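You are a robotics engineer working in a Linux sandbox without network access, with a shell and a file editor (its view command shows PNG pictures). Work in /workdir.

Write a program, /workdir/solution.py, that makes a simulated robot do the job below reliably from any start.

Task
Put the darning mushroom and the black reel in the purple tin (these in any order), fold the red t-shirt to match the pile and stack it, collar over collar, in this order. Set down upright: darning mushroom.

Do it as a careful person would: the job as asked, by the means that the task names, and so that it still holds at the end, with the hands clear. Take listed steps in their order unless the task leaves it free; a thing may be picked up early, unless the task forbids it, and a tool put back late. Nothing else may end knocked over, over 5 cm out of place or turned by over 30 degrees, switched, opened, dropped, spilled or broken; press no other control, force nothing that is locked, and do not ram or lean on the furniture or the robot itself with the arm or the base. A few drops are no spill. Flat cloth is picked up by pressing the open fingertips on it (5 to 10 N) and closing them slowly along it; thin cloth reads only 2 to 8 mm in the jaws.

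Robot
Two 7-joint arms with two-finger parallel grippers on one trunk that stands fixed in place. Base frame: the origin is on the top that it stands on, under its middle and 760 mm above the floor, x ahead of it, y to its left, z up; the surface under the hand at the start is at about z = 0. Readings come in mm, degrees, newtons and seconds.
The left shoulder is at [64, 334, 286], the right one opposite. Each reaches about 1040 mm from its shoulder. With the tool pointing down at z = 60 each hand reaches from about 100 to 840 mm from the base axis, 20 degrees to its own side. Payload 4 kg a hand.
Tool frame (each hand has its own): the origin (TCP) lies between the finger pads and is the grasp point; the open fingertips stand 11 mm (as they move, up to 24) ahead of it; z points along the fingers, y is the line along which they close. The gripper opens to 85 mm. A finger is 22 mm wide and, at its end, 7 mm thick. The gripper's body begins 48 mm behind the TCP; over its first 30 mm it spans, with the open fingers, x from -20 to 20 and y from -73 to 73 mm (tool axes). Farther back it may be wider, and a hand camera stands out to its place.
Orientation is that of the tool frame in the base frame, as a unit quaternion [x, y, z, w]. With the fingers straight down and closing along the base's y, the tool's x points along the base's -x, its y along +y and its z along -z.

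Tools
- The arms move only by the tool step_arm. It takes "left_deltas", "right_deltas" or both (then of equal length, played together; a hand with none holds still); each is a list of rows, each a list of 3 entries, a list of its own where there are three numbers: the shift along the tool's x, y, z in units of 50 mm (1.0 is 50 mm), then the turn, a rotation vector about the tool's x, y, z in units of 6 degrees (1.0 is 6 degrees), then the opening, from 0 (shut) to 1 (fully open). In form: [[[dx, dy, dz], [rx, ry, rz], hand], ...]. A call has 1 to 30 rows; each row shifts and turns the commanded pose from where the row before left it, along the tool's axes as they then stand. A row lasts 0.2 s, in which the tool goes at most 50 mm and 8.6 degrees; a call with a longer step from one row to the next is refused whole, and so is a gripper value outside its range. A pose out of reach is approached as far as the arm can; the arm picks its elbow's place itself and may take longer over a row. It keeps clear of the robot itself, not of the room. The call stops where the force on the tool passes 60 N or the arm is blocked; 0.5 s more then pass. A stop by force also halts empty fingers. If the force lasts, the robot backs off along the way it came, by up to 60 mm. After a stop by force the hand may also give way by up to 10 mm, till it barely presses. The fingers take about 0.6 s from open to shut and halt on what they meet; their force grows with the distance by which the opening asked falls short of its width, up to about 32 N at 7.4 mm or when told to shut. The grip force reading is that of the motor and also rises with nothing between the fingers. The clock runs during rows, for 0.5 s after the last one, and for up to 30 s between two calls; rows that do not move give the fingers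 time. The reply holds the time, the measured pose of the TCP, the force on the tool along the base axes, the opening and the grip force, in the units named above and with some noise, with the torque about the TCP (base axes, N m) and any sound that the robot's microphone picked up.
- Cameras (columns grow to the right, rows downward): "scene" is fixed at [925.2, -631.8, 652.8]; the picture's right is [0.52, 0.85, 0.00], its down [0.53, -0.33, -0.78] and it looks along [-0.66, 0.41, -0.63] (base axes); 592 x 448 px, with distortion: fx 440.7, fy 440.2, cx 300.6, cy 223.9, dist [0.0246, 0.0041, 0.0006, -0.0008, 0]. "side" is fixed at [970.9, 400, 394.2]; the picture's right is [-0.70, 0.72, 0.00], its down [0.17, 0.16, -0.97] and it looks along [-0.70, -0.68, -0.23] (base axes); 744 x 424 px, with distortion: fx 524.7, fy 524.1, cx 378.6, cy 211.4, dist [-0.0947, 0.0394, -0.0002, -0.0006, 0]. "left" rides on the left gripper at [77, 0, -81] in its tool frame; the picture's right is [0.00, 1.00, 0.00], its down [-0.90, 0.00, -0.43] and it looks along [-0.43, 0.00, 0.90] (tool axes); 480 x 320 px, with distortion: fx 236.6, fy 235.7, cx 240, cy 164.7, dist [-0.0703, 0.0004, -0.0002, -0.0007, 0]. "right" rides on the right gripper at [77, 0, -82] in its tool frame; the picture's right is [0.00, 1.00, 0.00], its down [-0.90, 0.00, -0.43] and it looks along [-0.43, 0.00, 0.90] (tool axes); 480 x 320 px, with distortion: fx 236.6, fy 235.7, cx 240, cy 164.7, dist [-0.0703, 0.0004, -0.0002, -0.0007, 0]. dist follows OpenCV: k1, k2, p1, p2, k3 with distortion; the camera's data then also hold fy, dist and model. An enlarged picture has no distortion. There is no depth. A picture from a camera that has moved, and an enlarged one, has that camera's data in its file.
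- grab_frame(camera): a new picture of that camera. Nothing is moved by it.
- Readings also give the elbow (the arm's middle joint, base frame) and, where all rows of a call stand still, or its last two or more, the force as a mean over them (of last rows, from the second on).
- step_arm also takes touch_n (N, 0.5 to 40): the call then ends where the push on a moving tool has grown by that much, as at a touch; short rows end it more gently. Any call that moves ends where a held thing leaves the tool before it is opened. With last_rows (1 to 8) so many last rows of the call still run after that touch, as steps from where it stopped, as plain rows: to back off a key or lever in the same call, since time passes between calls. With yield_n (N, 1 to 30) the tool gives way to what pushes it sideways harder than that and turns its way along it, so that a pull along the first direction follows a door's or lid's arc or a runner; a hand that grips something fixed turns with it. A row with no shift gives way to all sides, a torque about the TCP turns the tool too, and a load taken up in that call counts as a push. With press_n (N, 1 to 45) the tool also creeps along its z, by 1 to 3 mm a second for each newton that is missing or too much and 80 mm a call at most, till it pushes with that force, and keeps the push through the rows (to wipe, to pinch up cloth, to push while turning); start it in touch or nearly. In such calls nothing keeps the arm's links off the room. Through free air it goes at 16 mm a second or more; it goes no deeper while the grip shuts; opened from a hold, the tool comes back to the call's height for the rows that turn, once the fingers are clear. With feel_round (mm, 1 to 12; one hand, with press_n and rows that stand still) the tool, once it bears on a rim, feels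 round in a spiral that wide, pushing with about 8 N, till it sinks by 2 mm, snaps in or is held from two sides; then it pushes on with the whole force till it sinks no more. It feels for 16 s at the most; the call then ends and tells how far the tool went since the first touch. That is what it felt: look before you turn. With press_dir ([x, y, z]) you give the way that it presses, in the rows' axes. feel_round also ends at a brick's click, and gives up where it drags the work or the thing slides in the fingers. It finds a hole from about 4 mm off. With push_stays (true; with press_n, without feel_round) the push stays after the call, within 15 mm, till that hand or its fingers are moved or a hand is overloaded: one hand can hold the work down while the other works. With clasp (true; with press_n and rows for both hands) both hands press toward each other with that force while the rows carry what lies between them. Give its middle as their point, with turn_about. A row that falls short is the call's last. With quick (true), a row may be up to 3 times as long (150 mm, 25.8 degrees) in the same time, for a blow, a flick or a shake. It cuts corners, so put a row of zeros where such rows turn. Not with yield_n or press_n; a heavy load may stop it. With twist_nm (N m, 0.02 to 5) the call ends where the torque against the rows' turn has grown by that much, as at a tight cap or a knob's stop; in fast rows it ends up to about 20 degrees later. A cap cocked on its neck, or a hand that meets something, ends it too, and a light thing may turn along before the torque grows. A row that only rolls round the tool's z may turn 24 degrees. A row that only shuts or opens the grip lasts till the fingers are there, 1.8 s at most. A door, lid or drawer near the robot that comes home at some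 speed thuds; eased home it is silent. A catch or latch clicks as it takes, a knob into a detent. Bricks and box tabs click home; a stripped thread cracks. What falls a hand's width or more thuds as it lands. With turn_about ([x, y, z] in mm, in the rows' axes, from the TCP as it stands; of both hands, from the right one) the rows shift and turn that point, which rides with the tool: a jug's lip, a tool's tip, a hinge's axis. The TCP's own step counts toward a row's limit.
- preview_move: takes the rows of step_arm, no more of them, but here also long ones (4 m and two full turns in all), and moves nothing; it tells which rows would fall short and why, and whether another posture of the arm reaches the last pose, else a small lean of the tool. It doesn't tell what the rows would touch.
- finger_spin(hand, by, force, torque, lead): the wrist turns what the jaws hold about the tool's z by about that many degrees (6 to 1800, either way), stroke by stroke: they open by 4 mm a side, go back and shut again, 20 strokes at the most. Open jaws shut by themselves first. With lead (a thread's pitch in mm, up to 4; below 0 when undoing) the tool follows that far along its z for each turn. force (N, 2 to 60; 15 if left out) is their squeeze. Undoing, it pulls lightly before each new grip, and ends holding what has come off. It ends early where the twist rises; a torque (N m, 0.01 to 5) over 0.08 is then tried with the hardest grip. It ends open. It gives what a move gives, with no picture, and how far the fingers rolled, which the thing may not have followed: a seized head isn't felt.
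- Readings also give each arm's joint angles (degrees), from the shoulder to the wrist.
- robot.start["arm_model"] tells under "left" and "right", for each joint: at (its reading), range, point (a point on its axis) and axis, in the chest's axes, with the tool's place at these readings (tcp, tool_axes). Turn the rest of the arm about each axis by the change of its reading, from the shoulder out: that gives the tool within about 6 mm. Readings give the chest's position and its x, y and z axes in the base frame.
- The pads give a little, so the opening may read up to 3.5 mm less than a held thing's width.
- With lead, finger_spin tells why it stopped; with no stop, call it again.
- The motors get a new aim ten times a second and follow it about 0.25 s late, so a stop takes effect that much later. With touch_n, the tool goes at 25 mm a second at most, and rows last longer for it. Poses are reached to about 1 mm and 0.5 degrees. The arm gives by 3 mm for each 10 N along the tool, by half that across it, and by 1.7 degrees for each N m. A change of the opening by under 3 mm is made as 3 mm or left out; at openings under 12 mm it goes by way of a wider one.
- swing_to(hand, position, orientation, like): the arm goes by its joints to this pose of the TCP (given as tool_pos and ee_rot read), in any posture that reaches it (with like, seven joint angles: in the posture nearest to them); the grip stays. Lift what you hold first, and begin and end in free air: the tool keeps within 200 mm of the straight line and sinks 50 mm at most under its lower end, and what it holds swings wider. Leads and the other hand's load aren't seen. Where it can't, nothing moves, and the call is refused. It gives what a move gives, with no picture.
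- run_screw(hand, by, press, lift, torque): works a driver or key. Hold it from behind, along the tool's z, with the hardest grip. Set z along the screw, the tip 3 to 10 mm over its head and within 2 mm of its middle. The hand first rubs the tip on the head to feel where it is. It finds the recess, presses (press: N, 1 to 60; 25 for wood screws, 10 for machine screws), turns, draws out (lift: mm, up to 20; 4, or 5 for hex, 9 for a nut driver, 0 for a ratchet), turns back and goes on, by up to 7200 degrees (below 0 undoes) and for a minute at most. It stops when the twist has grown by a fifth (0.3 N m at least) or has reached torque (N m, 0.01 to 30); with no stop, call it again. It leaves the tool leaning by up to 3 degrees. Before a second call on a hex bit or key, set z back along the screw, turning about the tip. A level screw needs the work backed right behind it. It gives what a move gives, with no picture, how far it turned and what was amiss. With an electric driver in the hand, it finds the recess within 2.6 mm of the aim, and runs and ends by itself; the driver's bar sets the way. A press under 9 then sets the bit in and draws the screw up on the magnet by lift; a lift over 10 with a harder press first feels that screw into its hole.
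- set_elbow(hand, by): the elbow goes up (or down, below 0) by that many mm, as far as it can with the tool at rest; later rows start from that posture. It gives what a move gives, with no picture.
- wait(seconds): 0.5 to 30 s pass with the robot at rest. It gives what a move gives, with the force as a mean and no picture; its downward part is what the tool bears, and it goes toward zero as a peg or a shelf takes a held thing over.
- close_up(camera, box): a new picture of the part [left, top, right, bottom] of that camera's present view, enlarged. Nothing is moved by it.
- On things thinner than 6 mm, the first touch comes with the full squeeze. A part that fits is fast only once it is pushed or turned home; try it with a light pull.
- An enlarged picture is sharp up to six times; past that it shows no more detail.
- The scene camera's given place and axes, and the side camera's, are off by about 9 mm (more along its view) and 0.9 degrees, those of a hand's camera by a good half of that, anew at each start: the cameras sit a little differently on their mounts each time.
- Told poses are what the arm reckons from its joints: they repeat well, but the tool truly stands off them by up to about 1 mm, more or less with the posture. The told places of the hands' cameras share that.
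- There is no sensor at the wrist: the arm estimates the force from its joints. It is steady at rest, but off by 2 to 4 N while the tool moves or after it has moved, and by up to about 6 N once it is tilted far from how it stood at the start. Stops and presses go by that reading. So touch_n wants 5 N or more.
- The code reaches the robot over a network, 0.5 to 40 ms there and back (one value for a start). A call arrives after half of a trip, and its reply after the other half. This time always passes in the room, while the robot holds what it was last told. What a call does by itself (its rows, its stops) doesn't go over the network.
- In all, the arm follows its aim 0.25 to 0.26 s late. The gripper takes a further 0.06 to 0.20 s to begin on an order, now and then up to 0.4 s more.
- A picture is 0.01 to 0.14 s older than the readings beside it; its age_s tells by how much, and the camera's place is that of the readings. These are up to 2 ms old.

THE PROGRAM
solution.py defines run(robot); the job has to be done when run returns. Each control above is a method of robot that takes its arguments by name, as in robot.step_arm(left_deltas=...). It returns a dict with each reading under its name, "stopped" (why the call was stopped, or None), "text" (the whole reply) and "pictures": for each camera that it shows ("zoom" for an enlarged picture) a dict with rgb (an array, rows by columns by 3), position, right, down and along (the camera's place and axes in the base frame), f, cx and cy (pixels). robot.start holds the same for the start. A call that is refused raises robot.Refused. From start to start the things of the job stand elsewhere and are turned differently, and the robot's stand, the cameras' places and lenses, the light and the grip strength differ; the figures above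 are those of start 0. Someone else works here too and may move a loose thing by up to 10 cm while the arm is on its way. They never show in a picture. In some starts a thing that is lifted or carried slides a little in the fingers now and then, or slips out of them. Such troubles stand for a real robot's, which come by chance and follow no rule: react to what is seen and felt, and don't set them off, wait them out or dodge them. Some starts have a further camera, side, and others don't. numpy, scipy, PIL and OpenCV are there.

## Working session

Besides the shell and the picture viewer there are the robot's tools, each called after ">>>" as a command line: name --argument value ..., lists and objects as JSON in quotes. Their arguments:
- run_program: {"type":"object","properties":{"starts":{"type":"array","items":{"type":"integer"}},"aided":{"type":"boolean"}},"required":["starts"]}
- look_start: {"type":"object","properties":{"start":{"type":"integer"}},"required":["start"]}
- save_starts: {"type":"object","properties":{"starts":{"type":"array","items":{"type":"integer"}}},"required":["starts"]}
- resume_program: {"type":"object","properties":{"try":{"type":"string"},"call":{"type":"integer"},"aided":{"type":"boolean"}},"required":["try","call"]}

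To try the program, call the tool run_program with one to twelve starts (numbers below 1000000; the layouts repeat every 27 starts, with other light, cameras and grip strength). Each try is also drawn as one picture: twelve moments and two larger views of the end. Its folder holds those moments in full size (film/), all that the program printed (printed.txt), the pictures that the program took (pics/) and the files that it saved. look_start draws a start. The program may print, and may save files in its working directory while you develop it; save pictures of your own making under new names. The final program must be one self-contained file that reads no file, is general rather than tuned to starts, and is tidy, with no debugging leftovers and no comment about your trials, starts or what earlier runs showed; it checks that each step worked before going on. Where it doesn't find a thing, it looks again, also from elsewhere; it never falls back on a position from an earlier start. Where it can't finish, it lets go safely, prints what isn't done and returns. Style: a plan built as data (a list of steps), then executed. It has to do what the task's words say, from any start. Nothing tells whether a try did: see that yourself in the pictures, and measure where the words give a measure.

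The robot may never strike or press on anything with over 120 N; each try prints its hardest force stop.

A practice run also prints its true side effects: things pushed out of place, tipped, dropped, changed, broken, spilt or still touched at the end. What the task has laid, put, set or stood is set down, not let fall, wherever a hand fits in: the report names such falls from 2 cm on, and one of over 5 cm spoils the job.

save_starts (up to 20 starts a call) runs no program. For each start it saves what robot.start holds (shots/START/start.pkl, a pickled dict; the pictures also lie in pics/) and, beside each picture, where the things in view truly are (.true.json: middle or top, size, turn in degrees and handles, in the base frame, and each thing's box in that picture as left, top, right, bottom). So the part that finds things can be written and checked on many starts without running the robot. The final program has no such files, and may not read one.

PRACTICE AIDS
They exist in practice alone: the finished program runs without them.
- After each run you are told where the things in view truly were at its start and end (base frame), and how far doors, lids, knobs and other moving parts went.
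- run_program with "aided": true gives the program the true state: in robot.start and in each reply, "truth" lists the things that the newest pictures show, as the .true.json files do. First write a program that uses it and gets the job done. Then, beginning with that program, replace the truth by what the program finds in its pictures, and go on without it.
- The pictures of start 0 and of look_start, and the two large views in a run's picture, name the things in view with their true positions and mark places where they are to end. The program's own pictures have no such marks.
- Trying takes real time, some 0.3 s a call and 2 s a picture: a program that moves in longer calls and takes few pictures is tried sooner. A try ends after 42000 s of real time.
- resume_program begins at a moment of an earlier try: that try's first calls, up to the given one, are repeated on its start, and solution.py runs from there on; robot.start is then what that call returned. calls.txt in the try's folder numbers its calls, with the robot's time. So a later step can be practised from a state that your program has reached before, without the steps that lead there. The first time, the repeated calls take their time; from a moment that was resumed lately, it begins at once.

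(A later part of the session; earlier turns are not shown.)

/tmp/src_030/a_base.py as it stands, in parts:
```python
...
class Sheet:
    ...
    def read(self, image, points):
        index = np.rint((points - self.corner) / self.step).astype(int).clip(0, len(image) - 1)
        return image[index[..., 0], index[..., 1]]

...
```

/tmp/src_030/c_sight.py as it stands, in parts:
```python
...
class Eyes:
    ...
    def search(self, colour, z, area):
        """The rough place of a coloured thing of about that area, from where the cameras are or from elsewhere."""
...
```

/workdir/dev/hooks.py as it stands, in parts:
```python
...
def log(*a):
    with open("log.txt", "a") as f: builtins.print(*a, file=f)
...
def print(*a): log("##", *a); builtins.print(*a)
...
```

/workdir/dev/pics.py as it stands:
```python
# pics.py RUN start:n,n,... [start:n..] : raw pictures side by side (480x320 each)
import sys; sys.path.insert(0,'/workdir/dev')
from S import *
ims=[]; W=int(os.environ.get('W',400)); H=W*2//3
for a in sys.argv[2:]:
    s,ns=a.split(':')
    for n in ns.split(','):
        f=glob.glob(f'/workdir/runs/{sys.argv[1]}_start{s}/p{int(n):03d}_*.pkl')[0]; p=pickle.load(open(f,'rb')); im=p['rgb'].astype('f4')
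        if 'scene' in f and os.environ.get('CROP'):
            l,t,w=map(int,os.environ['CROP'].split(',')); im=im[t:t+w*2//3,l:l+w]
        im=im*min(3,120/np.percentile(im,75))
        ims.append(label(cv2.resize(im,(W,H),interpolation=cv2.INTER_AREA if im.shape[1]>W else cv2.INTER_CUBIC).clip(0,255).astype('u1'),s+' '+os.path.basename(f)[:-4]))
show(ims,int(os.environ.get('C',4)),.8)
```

```bash
cd /workdir; ls -l --time-style=full-iso runs/031_start4325/{log.txt,film.png,p000_cal_left.pkl} | cut -c30-; sed -n 1,24p runs/031_start4330/log.txt | cut -c1-200; sed -n 40,42p runs/031_start4330/log.txt | cut -c1-200; echo; for s in 4326 4331; do echo == $s; awk '/STEP halve/{p=1} /STEP stack/{p=0} p' runs/031_start$s/log.txt | grep -v "pinch t=\|ready t=\|look t=" | cut -c1-230; done; echo; sed -n 172,234p runs/031_start4340/log.txt | cut -c1-200
```

```text
077 1970-01-01 00:00:00.000000000 +0000 runs/031_start4325/film.png
077 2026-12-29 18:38:53.896242151 +0000 runs/031_start4325/log.txt
776 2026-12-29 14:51:07.070347707 +0000 runs/031_start4325/p000_cal_left.pkl
  . cal t=1.0 n2 [3s] l [387 452 348 -180 0 0] F[0 0 0] g85.1 j[49 17 91 91 -17 89 -137] | r [373 50 325 180 0 0] F[0 0 0] g85.1 j[52 25 4 67 -2 88 131] 
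  . cal t=1.7 n1 [2s] l [387 452 348 -180 0 0] F[0 0 0] g85.1 j[49 17 91 91 -17 89 -137] | r [373 50 325 -180 0 0] F[0 0 0] g85.1 j[52 25 4 67 -2 88 131] 
  . cal t=3.3 n2 [4s] l [387 452 348 -180 0 0] F[0 0 0] g40.3 j[49 17 91 91 -17 89 -137] | r [373 50 325 -180 0 0] F[0 0 0] g40.3 j[52 25 4 67 -2 88 131] 
  . cal t=4.0 n1 [4s] l [387 452 348 -180 0 0] F[0 0 0] g40.3 j[49 17 91 91 -17 89 -137] | r [373 50 325 -180 0 0] F[0 0 0] g40.3 j[52 25 4 67 -2 88 131] 
CAL {'left': [-1, 0, 7], 'right': [6, 0, 2]}
  . things t=7.7 swing [8s] r [254 194 365 169 -16 9] F[1 0 0] g39.9 j[54 36 -11 44 -12 99 103] like[59 36 0 44 0 100 110]
TIN p005_things_right.pkl [188, 243] -90 true None None
FIND p006_things_zright.pkl darning mushroom True [160, 376] 0.89 true None None
FIND p007_things_zright.pkl black reel True [228, 408] 0.94 true None None
  . approach t=11.0 swing [10s] r [148 385 180 142 -35 22] F[2 -2 0] g39.9 j[57 60 -24 47 -22 69 81] like[65 57 0 48 0 74 77]
  . approach t=12.1 n3 [5s] r [149 384 87 142 -28 22] F[3 -1 -1] g49.0 j[59 61 -22 58 -19 54 84] 
FIND p008_approach_right.pkl darning mushroom True [157, 375] 0.97 true None None
  . stow t=13.5 n4 [5s] r [146 384 39 142 -28 22] F[1 -1 0] g49.0 j[59 65 -23 59 -19 49 87] 
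  . stow t=14.4 n1 [3s] r [145 384 39 142 -28 22] F[1 -1 0] g27.4 j[59 65 -23 59 -19 49 87] 
  . stow t=15.5 n1 [7s] r [145 384 40 142 -28 22] F[1 -1 0] g21.3 j[59 65 -23 59 -19 49 87] 
  . stow t=18.2 n11 [13s] r [177 222 89 142 -28 22] F[1 -1 -1] g21.3 j[41 48 -28 92 -23 41 100] 
TIN p009_stow_right.pkl [186, 241] -90 true None None
  . stow t=19.3 n1 [5s] r [175 219 89 142 -28 22] F[1 0 -1] g21.3 j[41 48 -28 92 -23 40 100] 
  . stow t=23.3 n20 [21s] r [175 220 44 142 -28 22] F[3 -2 0] g21.3 j[40 53 -29 93 -23 35 102] 
  ! stopped in row 18 (right hand): the force on the tool changed by as much as was asked; the commanded pose now lies on the row's line, as far along as the tool got
  . stow t=24.9 n3 [8s] r [175 220 44 142 -28 22] F[3 -2 -1] g35.0 j[40 53 -29 93 -23 35 102] 
  . stow t=26.2 n4 [4s] r [175 219 134 142 -28 22] F[2 -1 -2] g35.0 j[40 44 -30 91 -22 45 96] 
FIND p010_stow_right.pkl darning mushroom True [185, 210] 0.76 true None None
  . things t=27.2 n2 [3s] r [174 219 180 142 -28 22] F[3 -1 -2] g35.0 j[40 40 -30 88 -22 51 92] 
  . recover t=43.4 n2 [14s] r [221 413 67 92 -1 12] F[0 0 -1] g23.9 j[85 67 32 36 -36 70 28] 
  . recover t=46.4 n11 [14s] r [221 413 19 92 -1 12] F[0 0 1] g23.9 j[85 70 31 39 -36 65 29] 
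  ! stopped in row 11 (right hand): the force on the tool changed by as much as was asked; the commanded pose now lies on the row's line, as far along as the tool got

== 4326
STEP halve
LOOK p131_look_right.pkl t=583.5 wall=9982 spread 0.51 truth None None None
FOLDED 430 [[-10, -99], [424, 105]] pile [[-310, -580], [120, -380]] area 762 ridges 0.6
   -> [134, -219] 5 [[-9, -99], [422, 97]] fill 0.9
CHOSE cost 4.7 span 0 left [488, -132] in -175 -> [283, -159, 26] right [497, -264] in -175 -> [295, -272, 33] stroke -175 cpu 0.2
  PREVIEW 16 every row is in reach
PINCH {'left': (4, 3.0), 'right': (4, 3.0)}
CORR p132_pinch_left.pkl [7, 1]
CORR p133_pinch_right.pkl [8, 4]
  ! stopped in row 8 (left hand): the force on the tool changed by as much as was asked; the commanded pose now lies on the row's line, as far along as the tool got
  ! stopped in row 2 (right hand): the force on the tool changed by as much as was asked; the commanded pose now lies on the row's line, as far along as the tool got
SEAT {'left': [4.1, -3.0], 'right': [3.6, -3.4]}
  ! stops so far: 1
  ! stopped in row 14 (left hand): the arm was blocked (hand on something outside); the commanded pose is now the measured one
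  trouble in pinch stopped in row 14 (left hand): the arm was blocked (hand on something outside); the commanded pose is now the measured one
  trouble in perform stopped in row 14 (left hand): the arm was blocked (hand on something outside); the commanded pose is now the measured one
## fold the shirt's upper half down: stopped in row 14 (left hand): the arm was blocked (hand on something outside); the commanded pose is now the measured one
  . recover t=612.1 n2 [47s] l [543 -137 7 -84 -8 -21] F[0 1 5] g5.6 j[27 63 -14 61 -12 53 58] | r [543 -249 6 -86 -12 22] F[1 2 6] g4.5 j[-10 54 -9 83 -16 58 -72] 
  ! stops so far: 1
  . recover t=612.8 n1 [32s] l [544 -138 7 -84 -8 -21] F[-2 1 4] g5.6 j[28 63 -14 61 -12 53 57] | r [543 -249 6 -86 -12 22] F[1 2 6] g4.5 j[-10 54 -9 84 -16 58 -72] 
  ! stops so far: 1
  . recover t=614.4 n1 [58s] l [543 -138 7 -84 -8 -21] F[0 1 -1] g41.7 j[28 63 -14 61 -12 53 57] 
  ! stops so far: 1
  . recover t=615.5 n3 [36s] l [543 -136 107 -84 -8 -20] F[0 1 -1] g41.7 j[28 55 -13 57 -12 63 53] 
  ! stops so far: 1
  . recover t=617.5 n1 [60s] r [543 -249 6 -86 -12 22] F[1 1 0] g42.3 j[-10 54 -9 83 -16 58 -72] 
  ! stops so far: 1
  . recover t=618.6 n3 [27s] r [542 -249 108 -86 -12 22] F[0 1 0] g42.3 j[-9 44 -8 80 -16 70 -75] 
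  ! stops so far: 1
STEP halve
  ! stops so far: 1
  ! stops so far: 1
  ! stops so far: 1
LOOK p136_look_right.pkl t=624.1 wall=10710 spread 0.49 truth None None None
FOLDED 430 [[41, -101], [457, 101]] pile [[-261, -576], [155, -375]] area 742 ridges 0.62
   -> [133, -204] 2 [[41, -100], [455, 100]] fill 0.89
CHOSE cost 2.6 span 0 left [519, -113] in -178 -> [337, -130, 26] right [527, -245] in -178 -> [339, -244, 31] stroke -178 cpu 0.1
  ! stops so far: 1
  ! stops so far: 1
  ! stops so far: 1
  PREVIEW 15 every row is in reach
PINCH {'left': (4, 3.0), 'right': (4, 3.0)}
CORR p137_pinch_left.pkl [-1, 1]
CORR p138_pinch_right.pkl [0, 1]
  ! stops so far: 1
  ! stops so far: 1
  ! stopped in row 8 (left hand): the force on the tool changed by as much as was asked; the commanded pose now lies on the row's line, as far along as the tool got
  ! stops so far: 1
  ! stops so far: 1
  ! stops so far: 1
SEAT {'left': [3.2, -2.2], 'right': [2.5, -2.1]}
  ! stops so far: 1
TIPS shut left z[3.6, -0.1] cmd[0.2, -2.7] pitch 14.7 lean 12 F5 g7.3 | right z[2.6, -0.3] cmd[-0.5, -3.2] pitch 14.1 lean -30 F9 g5.3
  . carry t=646.7 n16 [152s] l [435 -126 124 -87 0 -14] F[0 2 1] g6.7 j[40 39 -8 83 -6 48 45] | r [439 -239 128 -88 0 28] F[0 0 -1] g3.1 j[-23 27 -18 114 -27 47 -61] 
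  ! stops so far: 1
DRIFT p142_carry_right.pkl [-17, 10]
  . carry t=649.0 n8 [74s] l [324 -122 25 -87 1 -12] F[-1 1 3] g6.7 j[52 41 -6 102 -4 26 35] | r [317 -234 31 -88 -17 30] F[1 0 1] g3.1 j[-22 41 -16 124 -25 41 -57] 
  ! stops so far: 1
  . letgo t=652.6 n12 [91s] l [266 -125 91 -87 1 -12] F[-2 2 0] g30.0 j[60 32 -4 105 -5 33 29] | r [259 -235 97 -88 -17 30] F[0 0 -1] g30.5 j[-27 27 -17 132 -25 47 -57] 
  ! stops so far: 1
  ! stops so far: 1
  ! stops so far: 1
  ! stops so far: 1
  ! stops so far: 1
LOOK p148_look_left.pkl t=660.7 wall=11377 spread 0.27 truth None None None
FOLDED 229 [[124, -104], [342, 106]] pile [[-177, -578], [41, -366]] area 407 ridges 0.76
   -> [133, -193] 0 [[122, -103], [342, 107]] fill 0.88
== 4331
STEP halve
LOOK p113_look_left.pkl t=487.4 wall=8858 spread 0.55 truth None None None
FOLDED 430 [[-8, -99], [433, 106]] pile [[-350, -504], [99, -285]] area 835 ridges 0.46
   -> [106, -330] 0 [[-9, -102], [433, 102]] fill 0.93
CHOSE cost 2.1 span 0 left [477, -265] in 180 -> [263, -274, 27] right [481, -397] in 180 -> [259, -388, 30] stroke -180 cpu 0.1
  PREVIEW 16 every row is in reach
PINCH {'left': (4, 3.0), 'right': (4, 3.0)}
CORR p114_pinch_left.pkl [5, -1]
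CORR p115_pinch_right.pkl [9, -9]
SEAT {'left': [3.7, -1.4], 'right': [2.5, -3.0]}
  ! stopped in row 14 (right hand): the held thing left the tool; the commanded pose is now the measured one
  trouble in pinch stopped in row 14 (right hand): the held thing left the tool; the commanded pose is now the measured one
  trouble in perform stopped in row 14 (right hand): the held thing left the tool; the commanded pose is now the measured one
## fold the shirt's upper half down: stopped in row 14 (right hand): the held thing left the tool; the commanded pose is now the measured one
  . recover t=505.6 n4 [72s] l [489 -276 6 -90 -14 -18] F[2 -2 2] g6.8 j[42 77 -12 27 -11 74 48] | r [539 -400 7 -89 -8 28] F[2 -1 4] g3.6 j[-28 56 -7 79 -18 65 -56] 
  . recover t=506.3 n1 [33s] l [489 -276 6 -90 -14 -18] F[3 -2 2] g6.8 j[42 77 -13 27 -11 74 48] | r [539 -400 7 -89 -8 28] F[2 -1 5] g3.6 j[-28 56 -7 79 -18 65 -56] 
  . recover t=507.5 n1 [54s] l [488 -277 7 -90 -14 -19] F[2 -3 3] g42.4 j[42 77 -13 27 -11 74 48] 
  . recover t=508.8 n3 [56s] l [489 -276 110 -90 -14 -18] F[1 -2 -1] g42.0 j[43 73 -12 18 -11 87 44] 
  . recover t=510.7 n1 [71s] r [539 -400 7 -89 -8 28] F[1 -3 -1] g42.4 j[-27 56 -7 79 -18 65 -56] 
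  . recover t=512.0 n3 [27s] r [539 -400 109 -89 -8 28] F[1 -3 -3] g42.4 j[-27 47 -7 76 -18 76 -60] 
STEP halve
LOOK p118_look_right.pkl t=524.3 wall=9871 spread 0.53 truth None None None
FOLDED 430 [[30, -120], [455, 92]] pile [[-314, -509], [114, -301]] area 803 ridges 0.51
   -> [106, -359] 4 [[24, -104], [452, 104]] fill 0.91
CHOSE cost 2.1 span 0 left [482, -274] in -176 -> [295, -297, 27] right [500, -404] in -176 -> [294, -410, 28] stroke -176 cpu 0.1
  PREVIEW 16 every row is in reach
PINCH {'left': (4, 3.0), 'right': (4, 3.0)}
CORR p119_pinch_left.pkl [2, 1]
CORR p120_pinch_right.pkl [7, -2]
SEAT {'left': [3.8, -1.9], 'right': [2.4, -2.5]}
  ! stops so far: 1
  ! stopped in row 14 (left hand): the arm was blocked (hand on something outside); the commanded pose is now the measured one
  trouble in pinch stopped in row 14 (left hand): the arm was blocked (hand on something outside); the commanded pose is now the measured one
  trouble in perform stopped in row 14 (left hand): the arm was blocked (hand on something outside); the commanded pose is now the measured one
## fold the shirt's upper half down: stopped in row 14 (left hand): the arm was blocked (hand on something outside); the commanded pose is now the measured one
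  . recover t=546.6 n2 [53s] l [533 -277 7 -84 -7 -26] F[0 -1 4] g6.5 j[37 72 -16 41 -11 56 49] | r [544 -396 5 -85 -11 16] F[0 -2 4] g6.8 j[-20 54 -7 79 -8 62 -66] 
  ! stops so far: 1
  . recover t=547.3 n1 [43s] l [535 -278 7 -85 -7 -26] F[-1 0 8] g6.8 j[37 73 -16 39 -11 57 49] | r [544 -396 5 -85 -11 16] F[0 -2 4] g6.8 j[-20 54 -7 79 -8 62 -66] 
  ! stops so far: 1
  . recover t=549.3 n1 [108s] l [535 -278 7 -84 -7 -26] F[1 -1 0] g42.4 j[37 73 -16 39 -11 57 49] 
  ! stops so far: 1
  . recover t=550.6 n3 [65s] l [535 -275 103 -85 -6 -26] F[1 -1 1] g42.4 j[38 66 -16 37 -10 65 46] 
  ! stops so far: 1
  . recover t=552.2 n1 [58s] r [544 -396 4 -85 -11 16] F[0 -2 0] g41.5 j[-20 54 -7 79 -8 62 -66] 
  ! stops so far: 1
  . recover t=553.5 n3 [36s] r [544 -396 109 -85 -11 16] F[0 -1 0] g41.5 j[-20 45 -6 75 -8 74 -67] 
  ! stops so far: 1
STEP halve
  ! stops so far: 1
  ! stops so far: 1
  ! stops so far: 1
LOOK p123_look_left.pkl t=561.5 wall=10658 spread 0.51 truth None None None
FOLDED 430 [[57, -109], [465, 98]] pile [[-282, -513], [128, -307]] area 777 ridges 0.49
   -> [107, -364] 4 [[57, -103], [465, 104]] fill 0.92
CHOSE cost 2.1 span 0 left [513, -267] in -176 -> [319, -290, 27] right [515, -400] in -176 -> [335, -403, 28] stroke -176 cpu 0.1
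  ! stops so far: 1
  ! stops so far: 1
  ! stops so far: 1
  PREVIEW 15 every row is in reach
PINCH {'left': (4, 3.0), 'right': (4, 3.0)}
CORR p124_pinch_left.pkl [8, 0]
CORR p125_pinch_right.pkl [11, -11]
  ! stops so far: 1
  ! stops so far: 1
  ! stopped in row 8 (right hand): the force on the tool changed by as much as was asked; the commanded pose now lies on the row's line, as far along as the tool got
  ! stops so far: 1
  ! stops so far: 1
  ! stops so far: 1
SEAT {'left': [3.6, -2.7], 'right': [2.6, -1.9]}
  ! stops so far: 1
TIPS shut left z[3.9, 0.4] cmd[0.6, -2.2] pitch 14.7 lean 24 F6 g7.2 | right z[3.4, 0.0] cmd[-0.4, -3.2] pitch 14.1 lean -18 F8 g7.2
  . carry t=585.4 n18 [158s] l [423 -282 130 -86 7 -21] F[2 1 0] g6.5 j[54 47 -5 68 -3 43 31] | r [432 -396 124 -86 0 21] F[1 -2 -1] g6.5 j[-37 28 -14 108 -16 54 -51] 
  ! stops so far: 1
DRIFT p129_carry_right.pkl [-21, -6]
  . carry t=588.0 n8 [92s] l [297 -295 27 -86 1 -18] F[-1 -1 2] g6.5 j[64 52 -3 78 -6 33 24] | r [314 -408 26 -86 -1 24] F[2 -3 1] g6.5 j[-49 36 -13 127 -18 35 -32] 
  ! stops so far: 1
  . letgo t=591.7 n12 [123s] l [240 -299 93 -86 1 -18] F[0 0 -1] g30.4 j[71 44 -1 80 -5 39 18] | r [256 -412 92 -86 -1 24] F[1 -3 -1] g29.5 j[-58 22 -13 131 -15 46 -29] 
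  ! stops so far: 1
  ! stops so far: 1
  ! stops so far: 1
  ! stops so far: 1
  ! stops so far: 1
LOOK p135_look_left.pkl t=596.5 wall=11369 spread 0.26 truth None None None
FOLDED 225 [[139, -105], [352, 99]] pile [[-198, -516], [15, -312]] area 385 ridges 0.54
   -> [108, -383] 7 [[144, -103], [354, 101]] fill 0.9

CHOSE cost 13.6 span 0 right [509, -163] in -85 -> [658, -340, 23] stroke -50 cpu 0.1
  . ready t=288.6 swing [8s] l [329 61 420 -45 0 0] F[0 1 -1] g30.1 j[43 9 -2 71 0 99 0] like[45 10 0 71 0 100 0]
  . ready t=290.9 swing [9s] r [507 -143 179 5 0 -3] F[0 0 0] g40.3 j[25 30 1 86 3 65 -20] like[25 30 0 86 0 65 -20]
  . ready t=292.0 n3 [4s] l [329 61 420 -45 0 0] F[-1 1 -1] g30.1 j[43 9 -2 71 0 99 0] | r [507 -143 68 5 0 -3] F[0 -1 0] g40.3 j[25 38 1 95 3 48 -21] 
  PREVIEW 11 every row is in reach
PINCH {'right': (2.0, 0.5)}
CORR p067_pinch_right.pkl [3, 2]
  . pinch t=293.0 n2 [3s] r [511 -141 30 5 0 -3] F[-1 -2 0] g40.3 j[25 42 1 95 3 43 -21] 
  . pinch t=295.0 n7 [36s] r [510 -142 8 5 0 -1] F[-1 -1 0] g40.0 j[23 44 0 97 2 39 -19] 
  ! stopped in row 7 (right hand): the force on the tool changed by as much as was asked; the commanded pose now lies on the row's line, as far along as the tool got
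  . pinch t=296.4 n4 [37s] r [513 -136 11 5 1 -11] F[-1 1 13] g41.2 j[34 47 7 92 7 46 -29] 
SEAT {'right': [9.9, 8.0]}
  . pinch t=298.9 n10 [78s] r [514 -158 10 5 1 -12] F[0 0 18] g0.0 j[33 47 8 93 8 45 -28] 
  . pinch t=300.3 n1 [40s] r [516 -160 11 5 1 -12] F[-1 -4 4] g17.1 j[33 46 8 93 8 45 -28] 
  . pinch t=301.3 n2 [29s] r [510 -149 6 5 0 -3] F[4 -4 8] g41.5 j[25 45 2 97 3 39 -21] 
  . pinch t=302.4 n4 [33s] r [510 -147 6 5 0 -2] F[-1 -2 2] g41.2 j[24 45 1 97 2 40 -20] 
  ! stopped in row 3 (right hand): the force on the tool changed by as much as was asked; the commanded pose now lies on the row's line, as far along as the tool got
  . pinch t=303.7 n4 [38s] r [512 -145 11 5 1 -11] F[-4 -2 14] g40.9 j[34 47 8 93 7 46 -28] 
SEAT {'right': [9.0, 7.2]}
  . pinch t=306.3 n10 [62s] r [516 -154 9 5 2 -11] F[1 9 22] g0.0 j[32 46 7 94 7 44 -27] 
  . pinch t=308.2 n1 [32s] r [516 -155 11 5 1 -11] F[0 -3 3] g17.7 j[32 46 7 94 7 44 -27] 
  . pinch t=309.3 n2 [30s] r [515 -160 6 5 1 -5] F[8 -1 12] g42.5 j[25 44 3 98 4 39 -22] 
  . pinch t=310.6 n4 [41s] r [503 -151 7 6 -1 -2] F[-1 -1 2] g40.0 j[23 44 0 98 2 40 -19] 
  ! stopped in row 3 (right hand): the force on the tool changed by as much as was asked; the commanded pose now lies on the row's line, as far along as the tool got
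  . pinch t=312.0 n4 [36s] r [507 -147 8 5 0 -11] F[-8 2 12] g41.5 j[33 47 7 93 7 45 -28] 
SEAT {'right': [9.7, 4.5]}
  . pinch t=314.3 n9 [56s] r [515 -164 10 5 2 -14] F[2 4 12] g0.0 j[35 47 10 93 9 46 -30] 
  . pinch t=316.3 n1 [25s] r [514 -164 10 5 2 -14] F[0 -1 2] g18.3 j[35 47 10 93 9 46 -30] 
  . pinch t=317.2 n2 [23s] r [510 -160 6 5 0 -4] F[1 -2 3] g41.9 j[24 44 2 98 3 40 -20] 
  trouble in pinch the cloth does not come into the fingers
  trouble in perform the cloth does not come into the fingers
## fold in the shirt's left side: the cloth does not come into the fingers
  . recover t=318.3 n1 [26s] l [328 61 420 -45 0 0] F[0 1 -1] g41.9 j[43 9 -2 71 0 99 0] 
  . recover t=319.5 n3 [14s] r [511 -156 109 5 0 -3] F[0 -1 0] g40.3 j[23 35 1 92 2 54 -19] 
STEP fold_side 1
  . look t=320.5 n2 [4s] r [511 -156 179 5 0 -3] F[-1 0 -2] g40.3 j[23 30 1 87 2 65 -19] 
  . look t=323.2 swing [9s] r [440 -352 484 -52 20 -10] F[-1 -2 -2] g40.3 j[3 -5 -4 79 12 87 -57] like[8 -5 0 79 0 87 -60]
  . look t=327.5 swing [16s] r [498 -230 492 24 12 0] F[-1 -2 -1] g40.3 j[15 13 0 54 4 102 9] like[16 13 0 54 0 102 8]
LOOK p071_look_right.pkl t=327.5 wall=5482 spread 0.95 truth None None None
CHOSE cost 6.9 span 0 left [330, -421] in -15 -> [386, -499, 26] right [512, -207] in -50 -> [616, -331, 23] stroke -50 cpu 0.6
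  . ready t=331.6 swing [12s] l [308 -424 180 -105 -5 -30] F[1 1 0] g41.9 j[61 55 -11 47 -9 54 43] like[65 54 0 47 0 55 40]
  . ready t=334.4 swing [9s] r [500 -192 180 40 2 -2] F[-1 0 0] g40.3 j[19 25 0 94 3 60 19] like[19 25 0 94 0 60 21]
  . ready t=335.6 n3 [5s] l [309 -424 74 -105 -5 -30] F[0 1 -1] g41.9 j[60 61 -11 54 -11 41 48] | r [499 -192 69 40 2 -2] F[0 0 0] g40.3 j[20 35 0 102 4 42 18] 
  PREVIEW 11 every row is in reach
PINCH {'left': (2.0, 0.5), 'right': (2.0, 0.5)}
CORR p072_pinch_left.pkl [-2, -7]
CORR p073_pinch_right.pkl [0, -2]
  . pinch t=336.7 n2 [9s] l [306 -432 35 -105 -5 -30] F[0 0 -1] g41.9 j[61 65 -12 54 -10 38 48] | r [500 -194 30 40 2 -2] F[-1 0 0] g40.3 j[19 39 0 104 4 36 18] 
  . pinch t=338.7 n7 [64s] l [305 -432 9 -105 -7 -29] F[0 1 0] g41.9 j[60 68 -14 51 -11 39 50] | r [500 -194 8 40 0 0] F[0 -1 1] g40.3 j[16 42 -2 103 3 35 20] 
  ! stopped in row 7 (right hand): the force on the tool changed by as much as was asked; the commanded pose now lies on the row's line, as far along as the tool got
  . pinch t=340.1 n2 [55s] l [308 -431 5 -105 -8 -29] F[0 0 3] g39.1 j[59 69 -14 50 -11 39 51] 
  . pinch t=341.2 n3 [45s] r [500 -194 7 40 0 0] F[0 -1 1] g40.3 j[16 42 -2 103 3 35 20] 
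  ! stopped in row 3 (right hand): the force on the tool changed by as much as was asked; the commanded pose now lies on the row's line, as far along as the tool got
  . pinch t=342.5 n4 [49s] l [306 -432 6 -105 -2 -31] F[-1 3 2] g39.1 j[62 66 -11 58 -10 30 48] | r [496 -190 9 40 7 -9] F[-8 1 14] g43.1 j[32 41 10 108 9 29 7] 
SEAT {'left': [1.7, -0.5], 'right': [9.5, 6.0]}
  . pinch t=344.9 n9 [112s] l [323 -436 6 -105 6 -33] F[0 0 2] g2.5 j[67 64 -4 63 -8 20 44] | r [511 -206 11 40 10 -11] F[-2 0 9] g3.7 j[35 42 14 108 12 28 5] 
TIPS shut left z[1.1, -1.2] cmd[-1.3, -3.5] pitch 14.6 lean -30 F2 g2.5 | right z[11.4, 8.6] cmd[6.5, 4.2] pitch 14.9 lean 0 F9 g3.7
  . carry t=347.5 n10 [153s] l [385 -499 26 -105 5 -45] F[-1 1 0] g2.5 j[57 72 -17 50 -10 18 57] | r [616 -331 23 40 0 0] F[-1 0 0] g3.7 j[-2 49 -3 82 3 49 38] 
  . letgo t=351.2 n12 [101s] l [408 -525 92 -105 5 -45] F[-1 0 0] g30.4 j[59 72 -14 35 -8 32 52] | r [637 -358 88 40 0 0] F[0 -2 0] g30.4 j[-5 46 -4 73 3 60 41] 
  . look t=353.1 n2 [6s] l [408 -525 178 -105 5 -52] F[0 0 0] g30.4 j[55 65 -20 44 -10 26 56] | r [637 -357 180 40 0 0] F[-1 0 0] g30.4 j[-5 41 -4 66 3 73 41] 
  . look t=358.8 swing [18s] r [502 -361 486 -53 14 -10] F[0 0 0] g30.4 j[12 9 10 62 9 96 -53] like[5 9 0 61 0 96 -57]
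  . look t=363.9 swing [19s] l [413 -23 421 -45 0 -7] F[-1 0 0] g30.4 j[41 24 0 52 -6 100 2] like[42 24 0 52 0 100 3]
  . look t=364.9 n1 [3s] l [413 -23 420 -45 0 -7] F[0 0 0] g30.4 j[41 24 0 52 -6 100 2] | r [502 -361 486 -53 14 -10] F[0 0 0] g40.3 j[12 9 10 62 9 96 -53] 
```

```bash
cd /workdir; ls runs/031_start4340 | grep -v note | grep "look\|scene" | tr '\n' ' '; W=300 C=6 python3 dev/pics.py 031 4340:24,31,41,52,63,66,67,68,71,72,73,81,83,90,96,109,112,118,125,132,143,153,159,166
```

```text
p004_start_scene.pkl p017_desk_scene.pkl p018_desk_scene.pkl p024_look_right.pkl p027_letgo_scene.pkl p030_look_right.pkl p031_look_right.pkl p036_letgo_scene.pkl p041_look_right.pkl p047_letgo_scene.pkl p052_look_right.pkl p057_letgo_scene.pkl p062_look_right.pkl p063_look_right.pkl p065_look_right.pkl p066_look_right.pkl p068_recover_scene.pkl p070_look_right.pkl p071_look_right.pkl p076_letgo_scene.pkl p081_look_right.pkl p082_look_right.pkl p083_look_right.pkl p086_letgo_scene.pkl p089_look_right.pkl p090_look_right.pkl p093_letgo_scene.pkl p096_look_right.pkl p097_look_right.pkl p104_letgo_scene.pkl p109_look_right.pkl p110_recover_scene.pkl p112_look_right.pkl p115_letgo_scene.pkl p118_look_right.pkl p123_recover_scene.pkl p125_look_right.pkl p128_letgo_scene.pkl p131_look_right.pkl p132_look_right.pkl p137_letgo_scene.pkl p142_look_right.pkl p143_look_right.pkl p148_letgo_scene.pkl p153_look_right.pkl p156_letgo_scene.pkl p159_look_right.pkl p164_letgo_scene.pkl p169_recover_scene.pkl p171_recover_scene.pkl p173_recover_scene.pkl p175_recover_scene.pkl p177_recover_scene.pkl p179_recover_scene.pkl p181_recover_scene.pkl p183_end_scene.pkl 
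```

View /workdir/view/a.png

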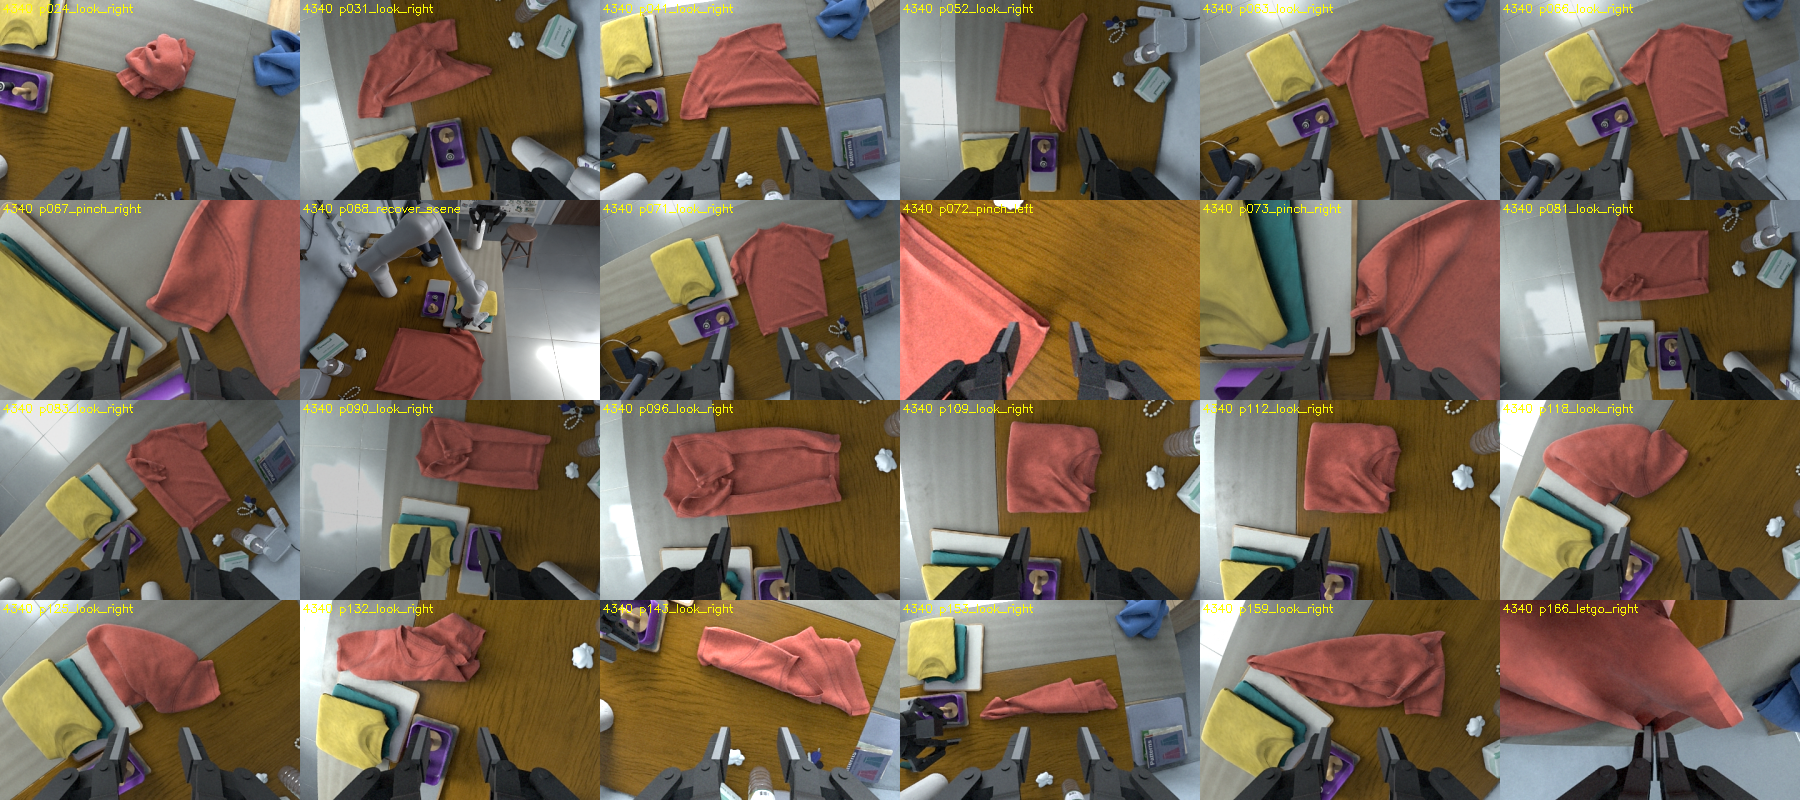

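```bash
cd /workdir; cat src/f_desk.py; grep -n "^class Shortfall" -B8 -A8 src/a_base.py; grep -n "GIVE\|HELD_GAP =" src/a_base.py src/b_arms.py; sed -n 60,125p src/b_arms.py | grep -n "def " ; cat > /tmp/u1.py <<'EOF'
import glob,re,ast
import numpy as np
rows=[]
for f in sorted(glob.glob('/workdir/runs/0[23][0-9]_start*/log.txt')):
    if int(f.split('/')[3][:3])<29: continue
    L=open(f).read().split('\n'); th={}
    for i,l in enumerate(L):
        if l.startswith('PINCH'): th=ast.literal_eval(l[6:])
        if l.startswith('SEAT'):
            d=ast.literal_eval(l[5:]); prev=[x for x in L[i-3:i] if 'pinch t=' in x][-1]
            for h,(a,b) in d.items():
                m=re.search(h[0]+r' \[(-?\d+) (-?\d+) (-?\d+)[^\]]*\] F\[(-?\d+) (-?\d+) (-?\d+)\]',prev)
                rows.append((f.split('/')[3],h,th[h][0],a,b,int(m.group(6)),int(m.group(1)),int(m.group(2))))
print(len(rows))
import collections
for t in sorted({r[2] for r in rows}):
    R=[r for r in rows if r[2]==t and r[3]<45]; o=np.array([r[4] for r in R]); i=np.array([r[3] for r in R]); F=np.array([r[5] for r in R])
    print('thickness',t,len(R),'inner',np.percentile(i,[0,5,50,95,100]).round(1),'outer',np.percentile(o,[0,5,25,50,75,95,100]).round(1),'F',np.percentile(F,[0,5,50,95,100]))
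print('low'); [print(r) for r in rows if r[4]<-1.6]
print('high'); [print(r) for r in rows if 3.2<r[4]<45]
EOF
python3 /tmp/u1.py; for s in runs/031_start*; do echo $s $(sed -n 1p $s/log.txt | grep -o "[lr] \[[^]]*\]\|j\[[^]]*\]" | tr '\n' ' ') "| first left move:" $(grep -n " swing \[[0-9]*s\] l" $s/log.txt | head -1 | cut -c1-30); done
```

```text
# ---------------------------------------------------------------- the desk

PILE_TOP, PILE_EDGE, PILE_RIM, PILE_AREA = 51.0, 42.0, 11.0, 40000.0
WORK_DEPTH, TALL_HEIGHT = 595.0, 220.0


class Desk:
    """The pile, with its axis from collar to bottom edge, and the free part of the table beside it."""

    def __init__(self, eyes, tin):
        self.eyes, self.tin = eyes, tin
        self.pile = self.pile_size = None
        self.shirt_place = eyes.search(is_red, 20, 0.2 * SHIRT_AREA)
        views = [self.find_pile(ring(eyes.search(is_yellow, PILE_TOP, PILE_AREA), 160))]
        across = self.pile.local(self.shirt_place)[1]
        for along in (-40, -165, -290):
            strip = corners_of(Frame(self.pile.at(along, across), self.pile.axis), 330, 660)
            views.append(eyes.overlook(at_level(strip, 0), (520, 600))[1])
        self.sheet = Sheet(self.pile.at(-150, across), 800, 4.0)
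        free = self.free_ground(views)
        self.clearances = self.sheet.distance(~free & (self.overhang(self.sheet.points) < -10))
        self.places = self.sheet.points[::6, ::6][free[::6, ::6]]

    def find_pile(self, expected):
        hand, view, sheet, mask, _ = self.eyes.inspect(is_yellow, PILE_EDGE, PILE_AREA, expected)
        frame, size = rectangle(sheet, opened(mask, 3))
        if not 0.75 < size.prod() / PILE_AREA < 1.3:
            raise Trouble("the pile is not seen clearly")
        close = self.eyes.close_up(hand, view, at_level(corners_of(frame, *size + 30), PILE_TOP))
        ends = [neckline(close, Frame(frame.at(way * (size[0] / 2 - 14)), way * frame.axis), PILE_TOP, is_yellow)
                for way in (1, -1)]
        self.pile, self.pile_size = Frame(frame.origin, frame.axis * np.sign(ends[1] - ends[0])), size + PILE_RIM
        return view

    def overhang(self, points):
        """How far points lie beyond the table, which is trusted only as far out as the pile's board reaches."""
        return dot(points - self.pile.origin, self.pile.axis) - (self.pile_size[0] / 2 + 24)

    def free_ground(self, views):
        sheet = self.sheet
        wood, plain, shirt = (np.zeros(sheet.points.shape[:2], bool) for _ in range(3))
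        for view in views:
            rgb, seen = view.from_above(sheet, 0)
            for mask, match in zip((wood, plain, shirt), (*table_tops(rgb), is_red(rgb))):
                mask |= match & seen
        shirt = sheet.distance(largest(opened(shirt, 2))) < 25
        blocked = sheet.fill(corners_of(self.pile, *self.pile_size + 27)) | (self.overhang(sheet.points) > 0)
        blocked |= sheet.distance(sheet.fill(corners_of(self.tin.frame, *TIN_SIZE))) < 28
        for centre, radius, _ in self.eyes.planner.columns:
            blocked |= norm(sheet.points - centre) < radius + 5
        plain = largest(opened(closed(plain, 1) & ~blocked, 3) | shirt)
        free = closed(opened(wood, 1) | plain, 3) & ~blocked
        labels = ndimage.label(~free)[0]
        specks = (np.bincount(labels.ravel()) * sheet.step ** 2 < 700)[labels]
        return largest(opened(free | specks, 12))

    def heights(self, points):
        """How high the things at these places may be; at the back of the desk they may be tall."""
        clearance, at_back = self.sheet.read(self.clearances, points), self.overhang(points) < -WORK_DEPTH
        by_pile = (np.abs(self.pile.local(points)) < self.pile_size / 2 + (0, 50)).all(-1)
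        return np.select([by_pile, at_back & (clearance < 75), clearance < 25],
                         [PILE_EDGE, TALL_HEIGHT, CLUTTER_HEIGHT])

    def level(self, point):
        return PILE_TOP * (np.abs(self.pile.local(point)) < self.pile_size / 2 + 5).all()

    def hazard(self, points, z=0.0):
        """A steep cost for fingertips that would meet something at these places and this height."""
        by_pile = (np.abs(self.pile.local(points)) < self.pile_size / 2 + 50).all(-1)
        cost = over(10 - self.sheet.read(self.clearances, points), 4).clip(0, 7 * FEASIBLE)
        return cost * (z < np.where(by_pile, PILE_TOP - 5, CLUTTER_HEIGHT + 20))

    def crowding(self, points, overhang=0.0):
        """A cost for cloth at these places."""
        return over(24 - self.sheet.read(self.clearances, points), 14) + over(self.overhang(points) - overhang, 12)


20-YAW, TILT, GAP = 3, slice(4, 6), 6
21-OPEN, HELD_GAP = 85.0, 0.5
22-
23-
24-class Trouble(Exception):
25-    """A step did not go as planned."""
26-
27-
28:class Shortfall(Trouble):
29-    """An arm did not get to where it was sent."""
30-
31-
32-class Untidy(Trouble):
33-    """The shirt does not lie as a step needs it or should have left it."""
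34-
35-
36-# ---------------------------------------------------------------- geometry
src/a_base.py:21:OPEN, HELD_GAP = 85.0, 0.5
src/b_arms.py:12:FEASIBLE, TRANSIT_HEIGHT, CLUTTER_HEIGHT, GIVE = 6.0, 180.0, 70.0, 0.3
2:    def leans(self):
5:    def steadied(self, pose, weight):
10:    def pose(self, index):
18:    def __init__(self, start):
33:    def posture(shoulder, point, axes, yaw):
55:    def joints(self, hand, pose):
64:    def reach(self, hand, points, z):
591
thickness 2.0 509 inner [ 0.6  1.4  2.4  5.2 24.8] outer [-3.5 -0.9 -0.5 -0.2  0.1  0.5 17.9] F [-1.  3.  7. 12. 16.]
thickness 4 40 inner [1.5 1.9 3.2 4.5 5.2] outer [-3.4 -3.  -1.9 -0.8 -0.4  0.   0.2] F [ 2.    2.95  6.    9.   10.  ]
thickness 7 32 inner [ 3.2  5.2  7.2  9.5 10.4] outer [-0.9 -0.9 -0.5 -0.4 -0.3  0.2  0.3] F [ 3.  6. 10. 13. 13.]
low
('029_start2171', 'right', 2.0, 4.4, -3.5, 2, 560, -86)
('029_start2171', 'right', 2.0, 2.3, -2.8, 2, 558, -295)
('029_start2171', 'right', 2.0, 2.3, -2.6, 1, 542, -417)
('029_start2182', 'right', 2.0, 2.4, -3.0, 2, 563, -396)
('031_start4321', 'left', 2.0, 1.2, -2.4, 0, 569, -315)
('031_start4321', 'right', 4, 2.7, -2.3, 7, 523, -181)
('031_start4321', 'right', 2.0, 4.2, -3.5, 4, 571, -330)
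('031_start4321', 'left', 2.0, 2.5, -3.4, 2, 574, -112)
('031_start4325', 'right', 2.0, 4.1, -3.2, 4, 160, -656)
('031_start4325', 'right', 2.0, 4.3, -2.2, 6, 149, -662)
('031_start4325', 'right', 2.0, 3.0, -2.7, 5, 164, -658)
('031_start4325', 'right', 2.0, 2.9, -2.8, 2, 544, -237)
('031_start4325', 'right', 4, 3.6, -2.8, 4, 522, -191)
('031_start4325', 'right', 2.0, 7.8, -2.2, 5, 160, -663)
('031_start4326', 'left', 4, 4.1, -3.0, 2, 529, -138)
('031_start4326', 'right', 4, 3.6, -3.4, 3, 538, -248)
('031_start4326', 'left', 4, 3.2, -2.2, 4, 552, -120)
('031_start4326', 'right', 4, 2.5, -2.1, 3, 560, -234)
('031_start4327', 'right', 2.0, 3.0, -2.7, 3, 549, -400)
('031_start4331', 'right', 2.0, 2.2, -2.6, 1, 557, -365)
('031_start4331', 'left', 2.0, 1.6, -3.2, 0, 557, -292)
('031_start4331', 'right', 2.0, 1.9, -2.7, 3, 549, -559)
('031_start4331', 'right', 4, 2.5, -3.0, 2, 524, -397)
('031_start4331', 'left', 4, 3.8, -1.9, 8, 521, -280)
('031_start4331', 'right', 4, 2.4, -2.5, 3, 541, -395)
('031_start4331', 'left', 4, 3.6, -2.7, 5, 556, -274)
('031_start4331', 'right', 4, 2.6, -1.9, 4, 558, -399)
('031_start4341', 'right', 2.0, 1.8, -2.8, 1, 539, -247)
high
('029_start2170', 'left', 2.0, 4.4, 3.6, 14, 480, 145)
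('029_start2177', 'left', 2.0, 9.5, 8.8, 12, 590, -47)
('029_start2177', 'left', 2.0, 24.8, 17.9, 4, 593, -57)
('029_start2177', 'left', 2.0, 9.7, 8.7, 12, 595, -61)
('031_start4340', 'right', 2.0, 9.9, 8.0, 13, 513, -136)
('031_start4340', 'right', 2.0, 9.0, 7.2, 14, 512, -145)
('031_start4340', 'right', 2.0, 9.7, 4.5, 12, 507, -147)
('031_start4340', 'right', 2.0, 9.5, 6.0, 14, 496, -190)
('031_start4340', 'left', 2.0, 9.4, 7.8, 11, 641, -93)
runs/031_start4321 l [439 492 315 -180 0 0] j[2 15 34 85 -8 82 -148] r [375 20 305 -180 0 0] j[51 22 5 75 -2 83 134] | first left move: 26: . things t=37.8 swing [25
runs/031_start4322 l [417 627 306 180 0 0] j[-23 22 25 76 -9 84 -132] r [374 34 309 -180 0 0] j[52 23 6 72 -2 85 133] | first left move: 10: . approach t=16.2 swing [
runs/031_start4325 l [401 558 293 -180 0 0] j[-13 15 28 89 -7 78 -139] r [373 50 259 -180 0 0] j[50 26 0 77 0 77 130] | first left move: 26: . things t=37.9 swing [25
runs/031_start4326 l [384 517 330 -180 0 0] j[-8 8 27 89 -4 83 -145] r [376 15 282 -180 0 0] j[50 22 4 79 -1 79 134] | first left move: 30: . approach t=40.8 swing [
runs/031_start4327 l [402 592 258 -180 0 0] j[-25 18 17 90 -6 73 -137] r [376 3 346 -180 0 0] j[47 20 1 70 0 90 134] | first left move: 26: . things t=38.0 swing [24
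runs/031_start4330 l [387 452 348 -180 0 0] j[49 17 91 91 -17 89 -137] r [373 50 325 180 0 0] j[52 25 4 67 -2 88 131] | first left move: 131: . ready t=174.7 swing [1
runs/031_start4331 l [451 86 294 -180 0 0] j[18 22 -21 78 8 81 141] r [395 -235 340 -180 0 0] j[-43 17 -78 90 17 87 145] | first left move: 6: . things t=7.9 swing [7s]
runs/031_start4337 l [458 -39 350 -180 0 0] j[43 34 0 48 0 99 137] r [491 -561 277 -180 0 0] j[-5 28 39 76 -17 82 -137] | first left move: 6: . things t=9.6 swing [16s]
runs/031_start4340 l [453 -77 330 -180 0 0] j[47 37 4 45 -2 98 135] r [433 -437 292 -180 0 0] j[38 22 78 94 -22 82 -138] | first left move: 6: . things t=8.0 swing [10s]
runs/031_start4341 l [410 458 344 -180 0 0] j[6 8 32 87 -4 86 -154] r [375 34 313 -180 0 0] j[52 23 5 71 -2 86 133] | first left move: 26: . things t=38.4 swing [29
runs/031_start4342 l [379 499 310 -180 0 0] j[1 7 34 95 -4 79 -147] r [375 34 313 -180 0 0] j[52 23 5 71 -2 86 133] | first left move: 81: . ready t=134.7 swing [11
runs/031_start4343 l [457 490 277 -180 0 0] j[2 18 34 88 -10 77 -147] r [377 0 338 -180 0 0] j[47 20 2 72 -1 88 134] | first left move: 26: . things t=38.4 swing [20
```

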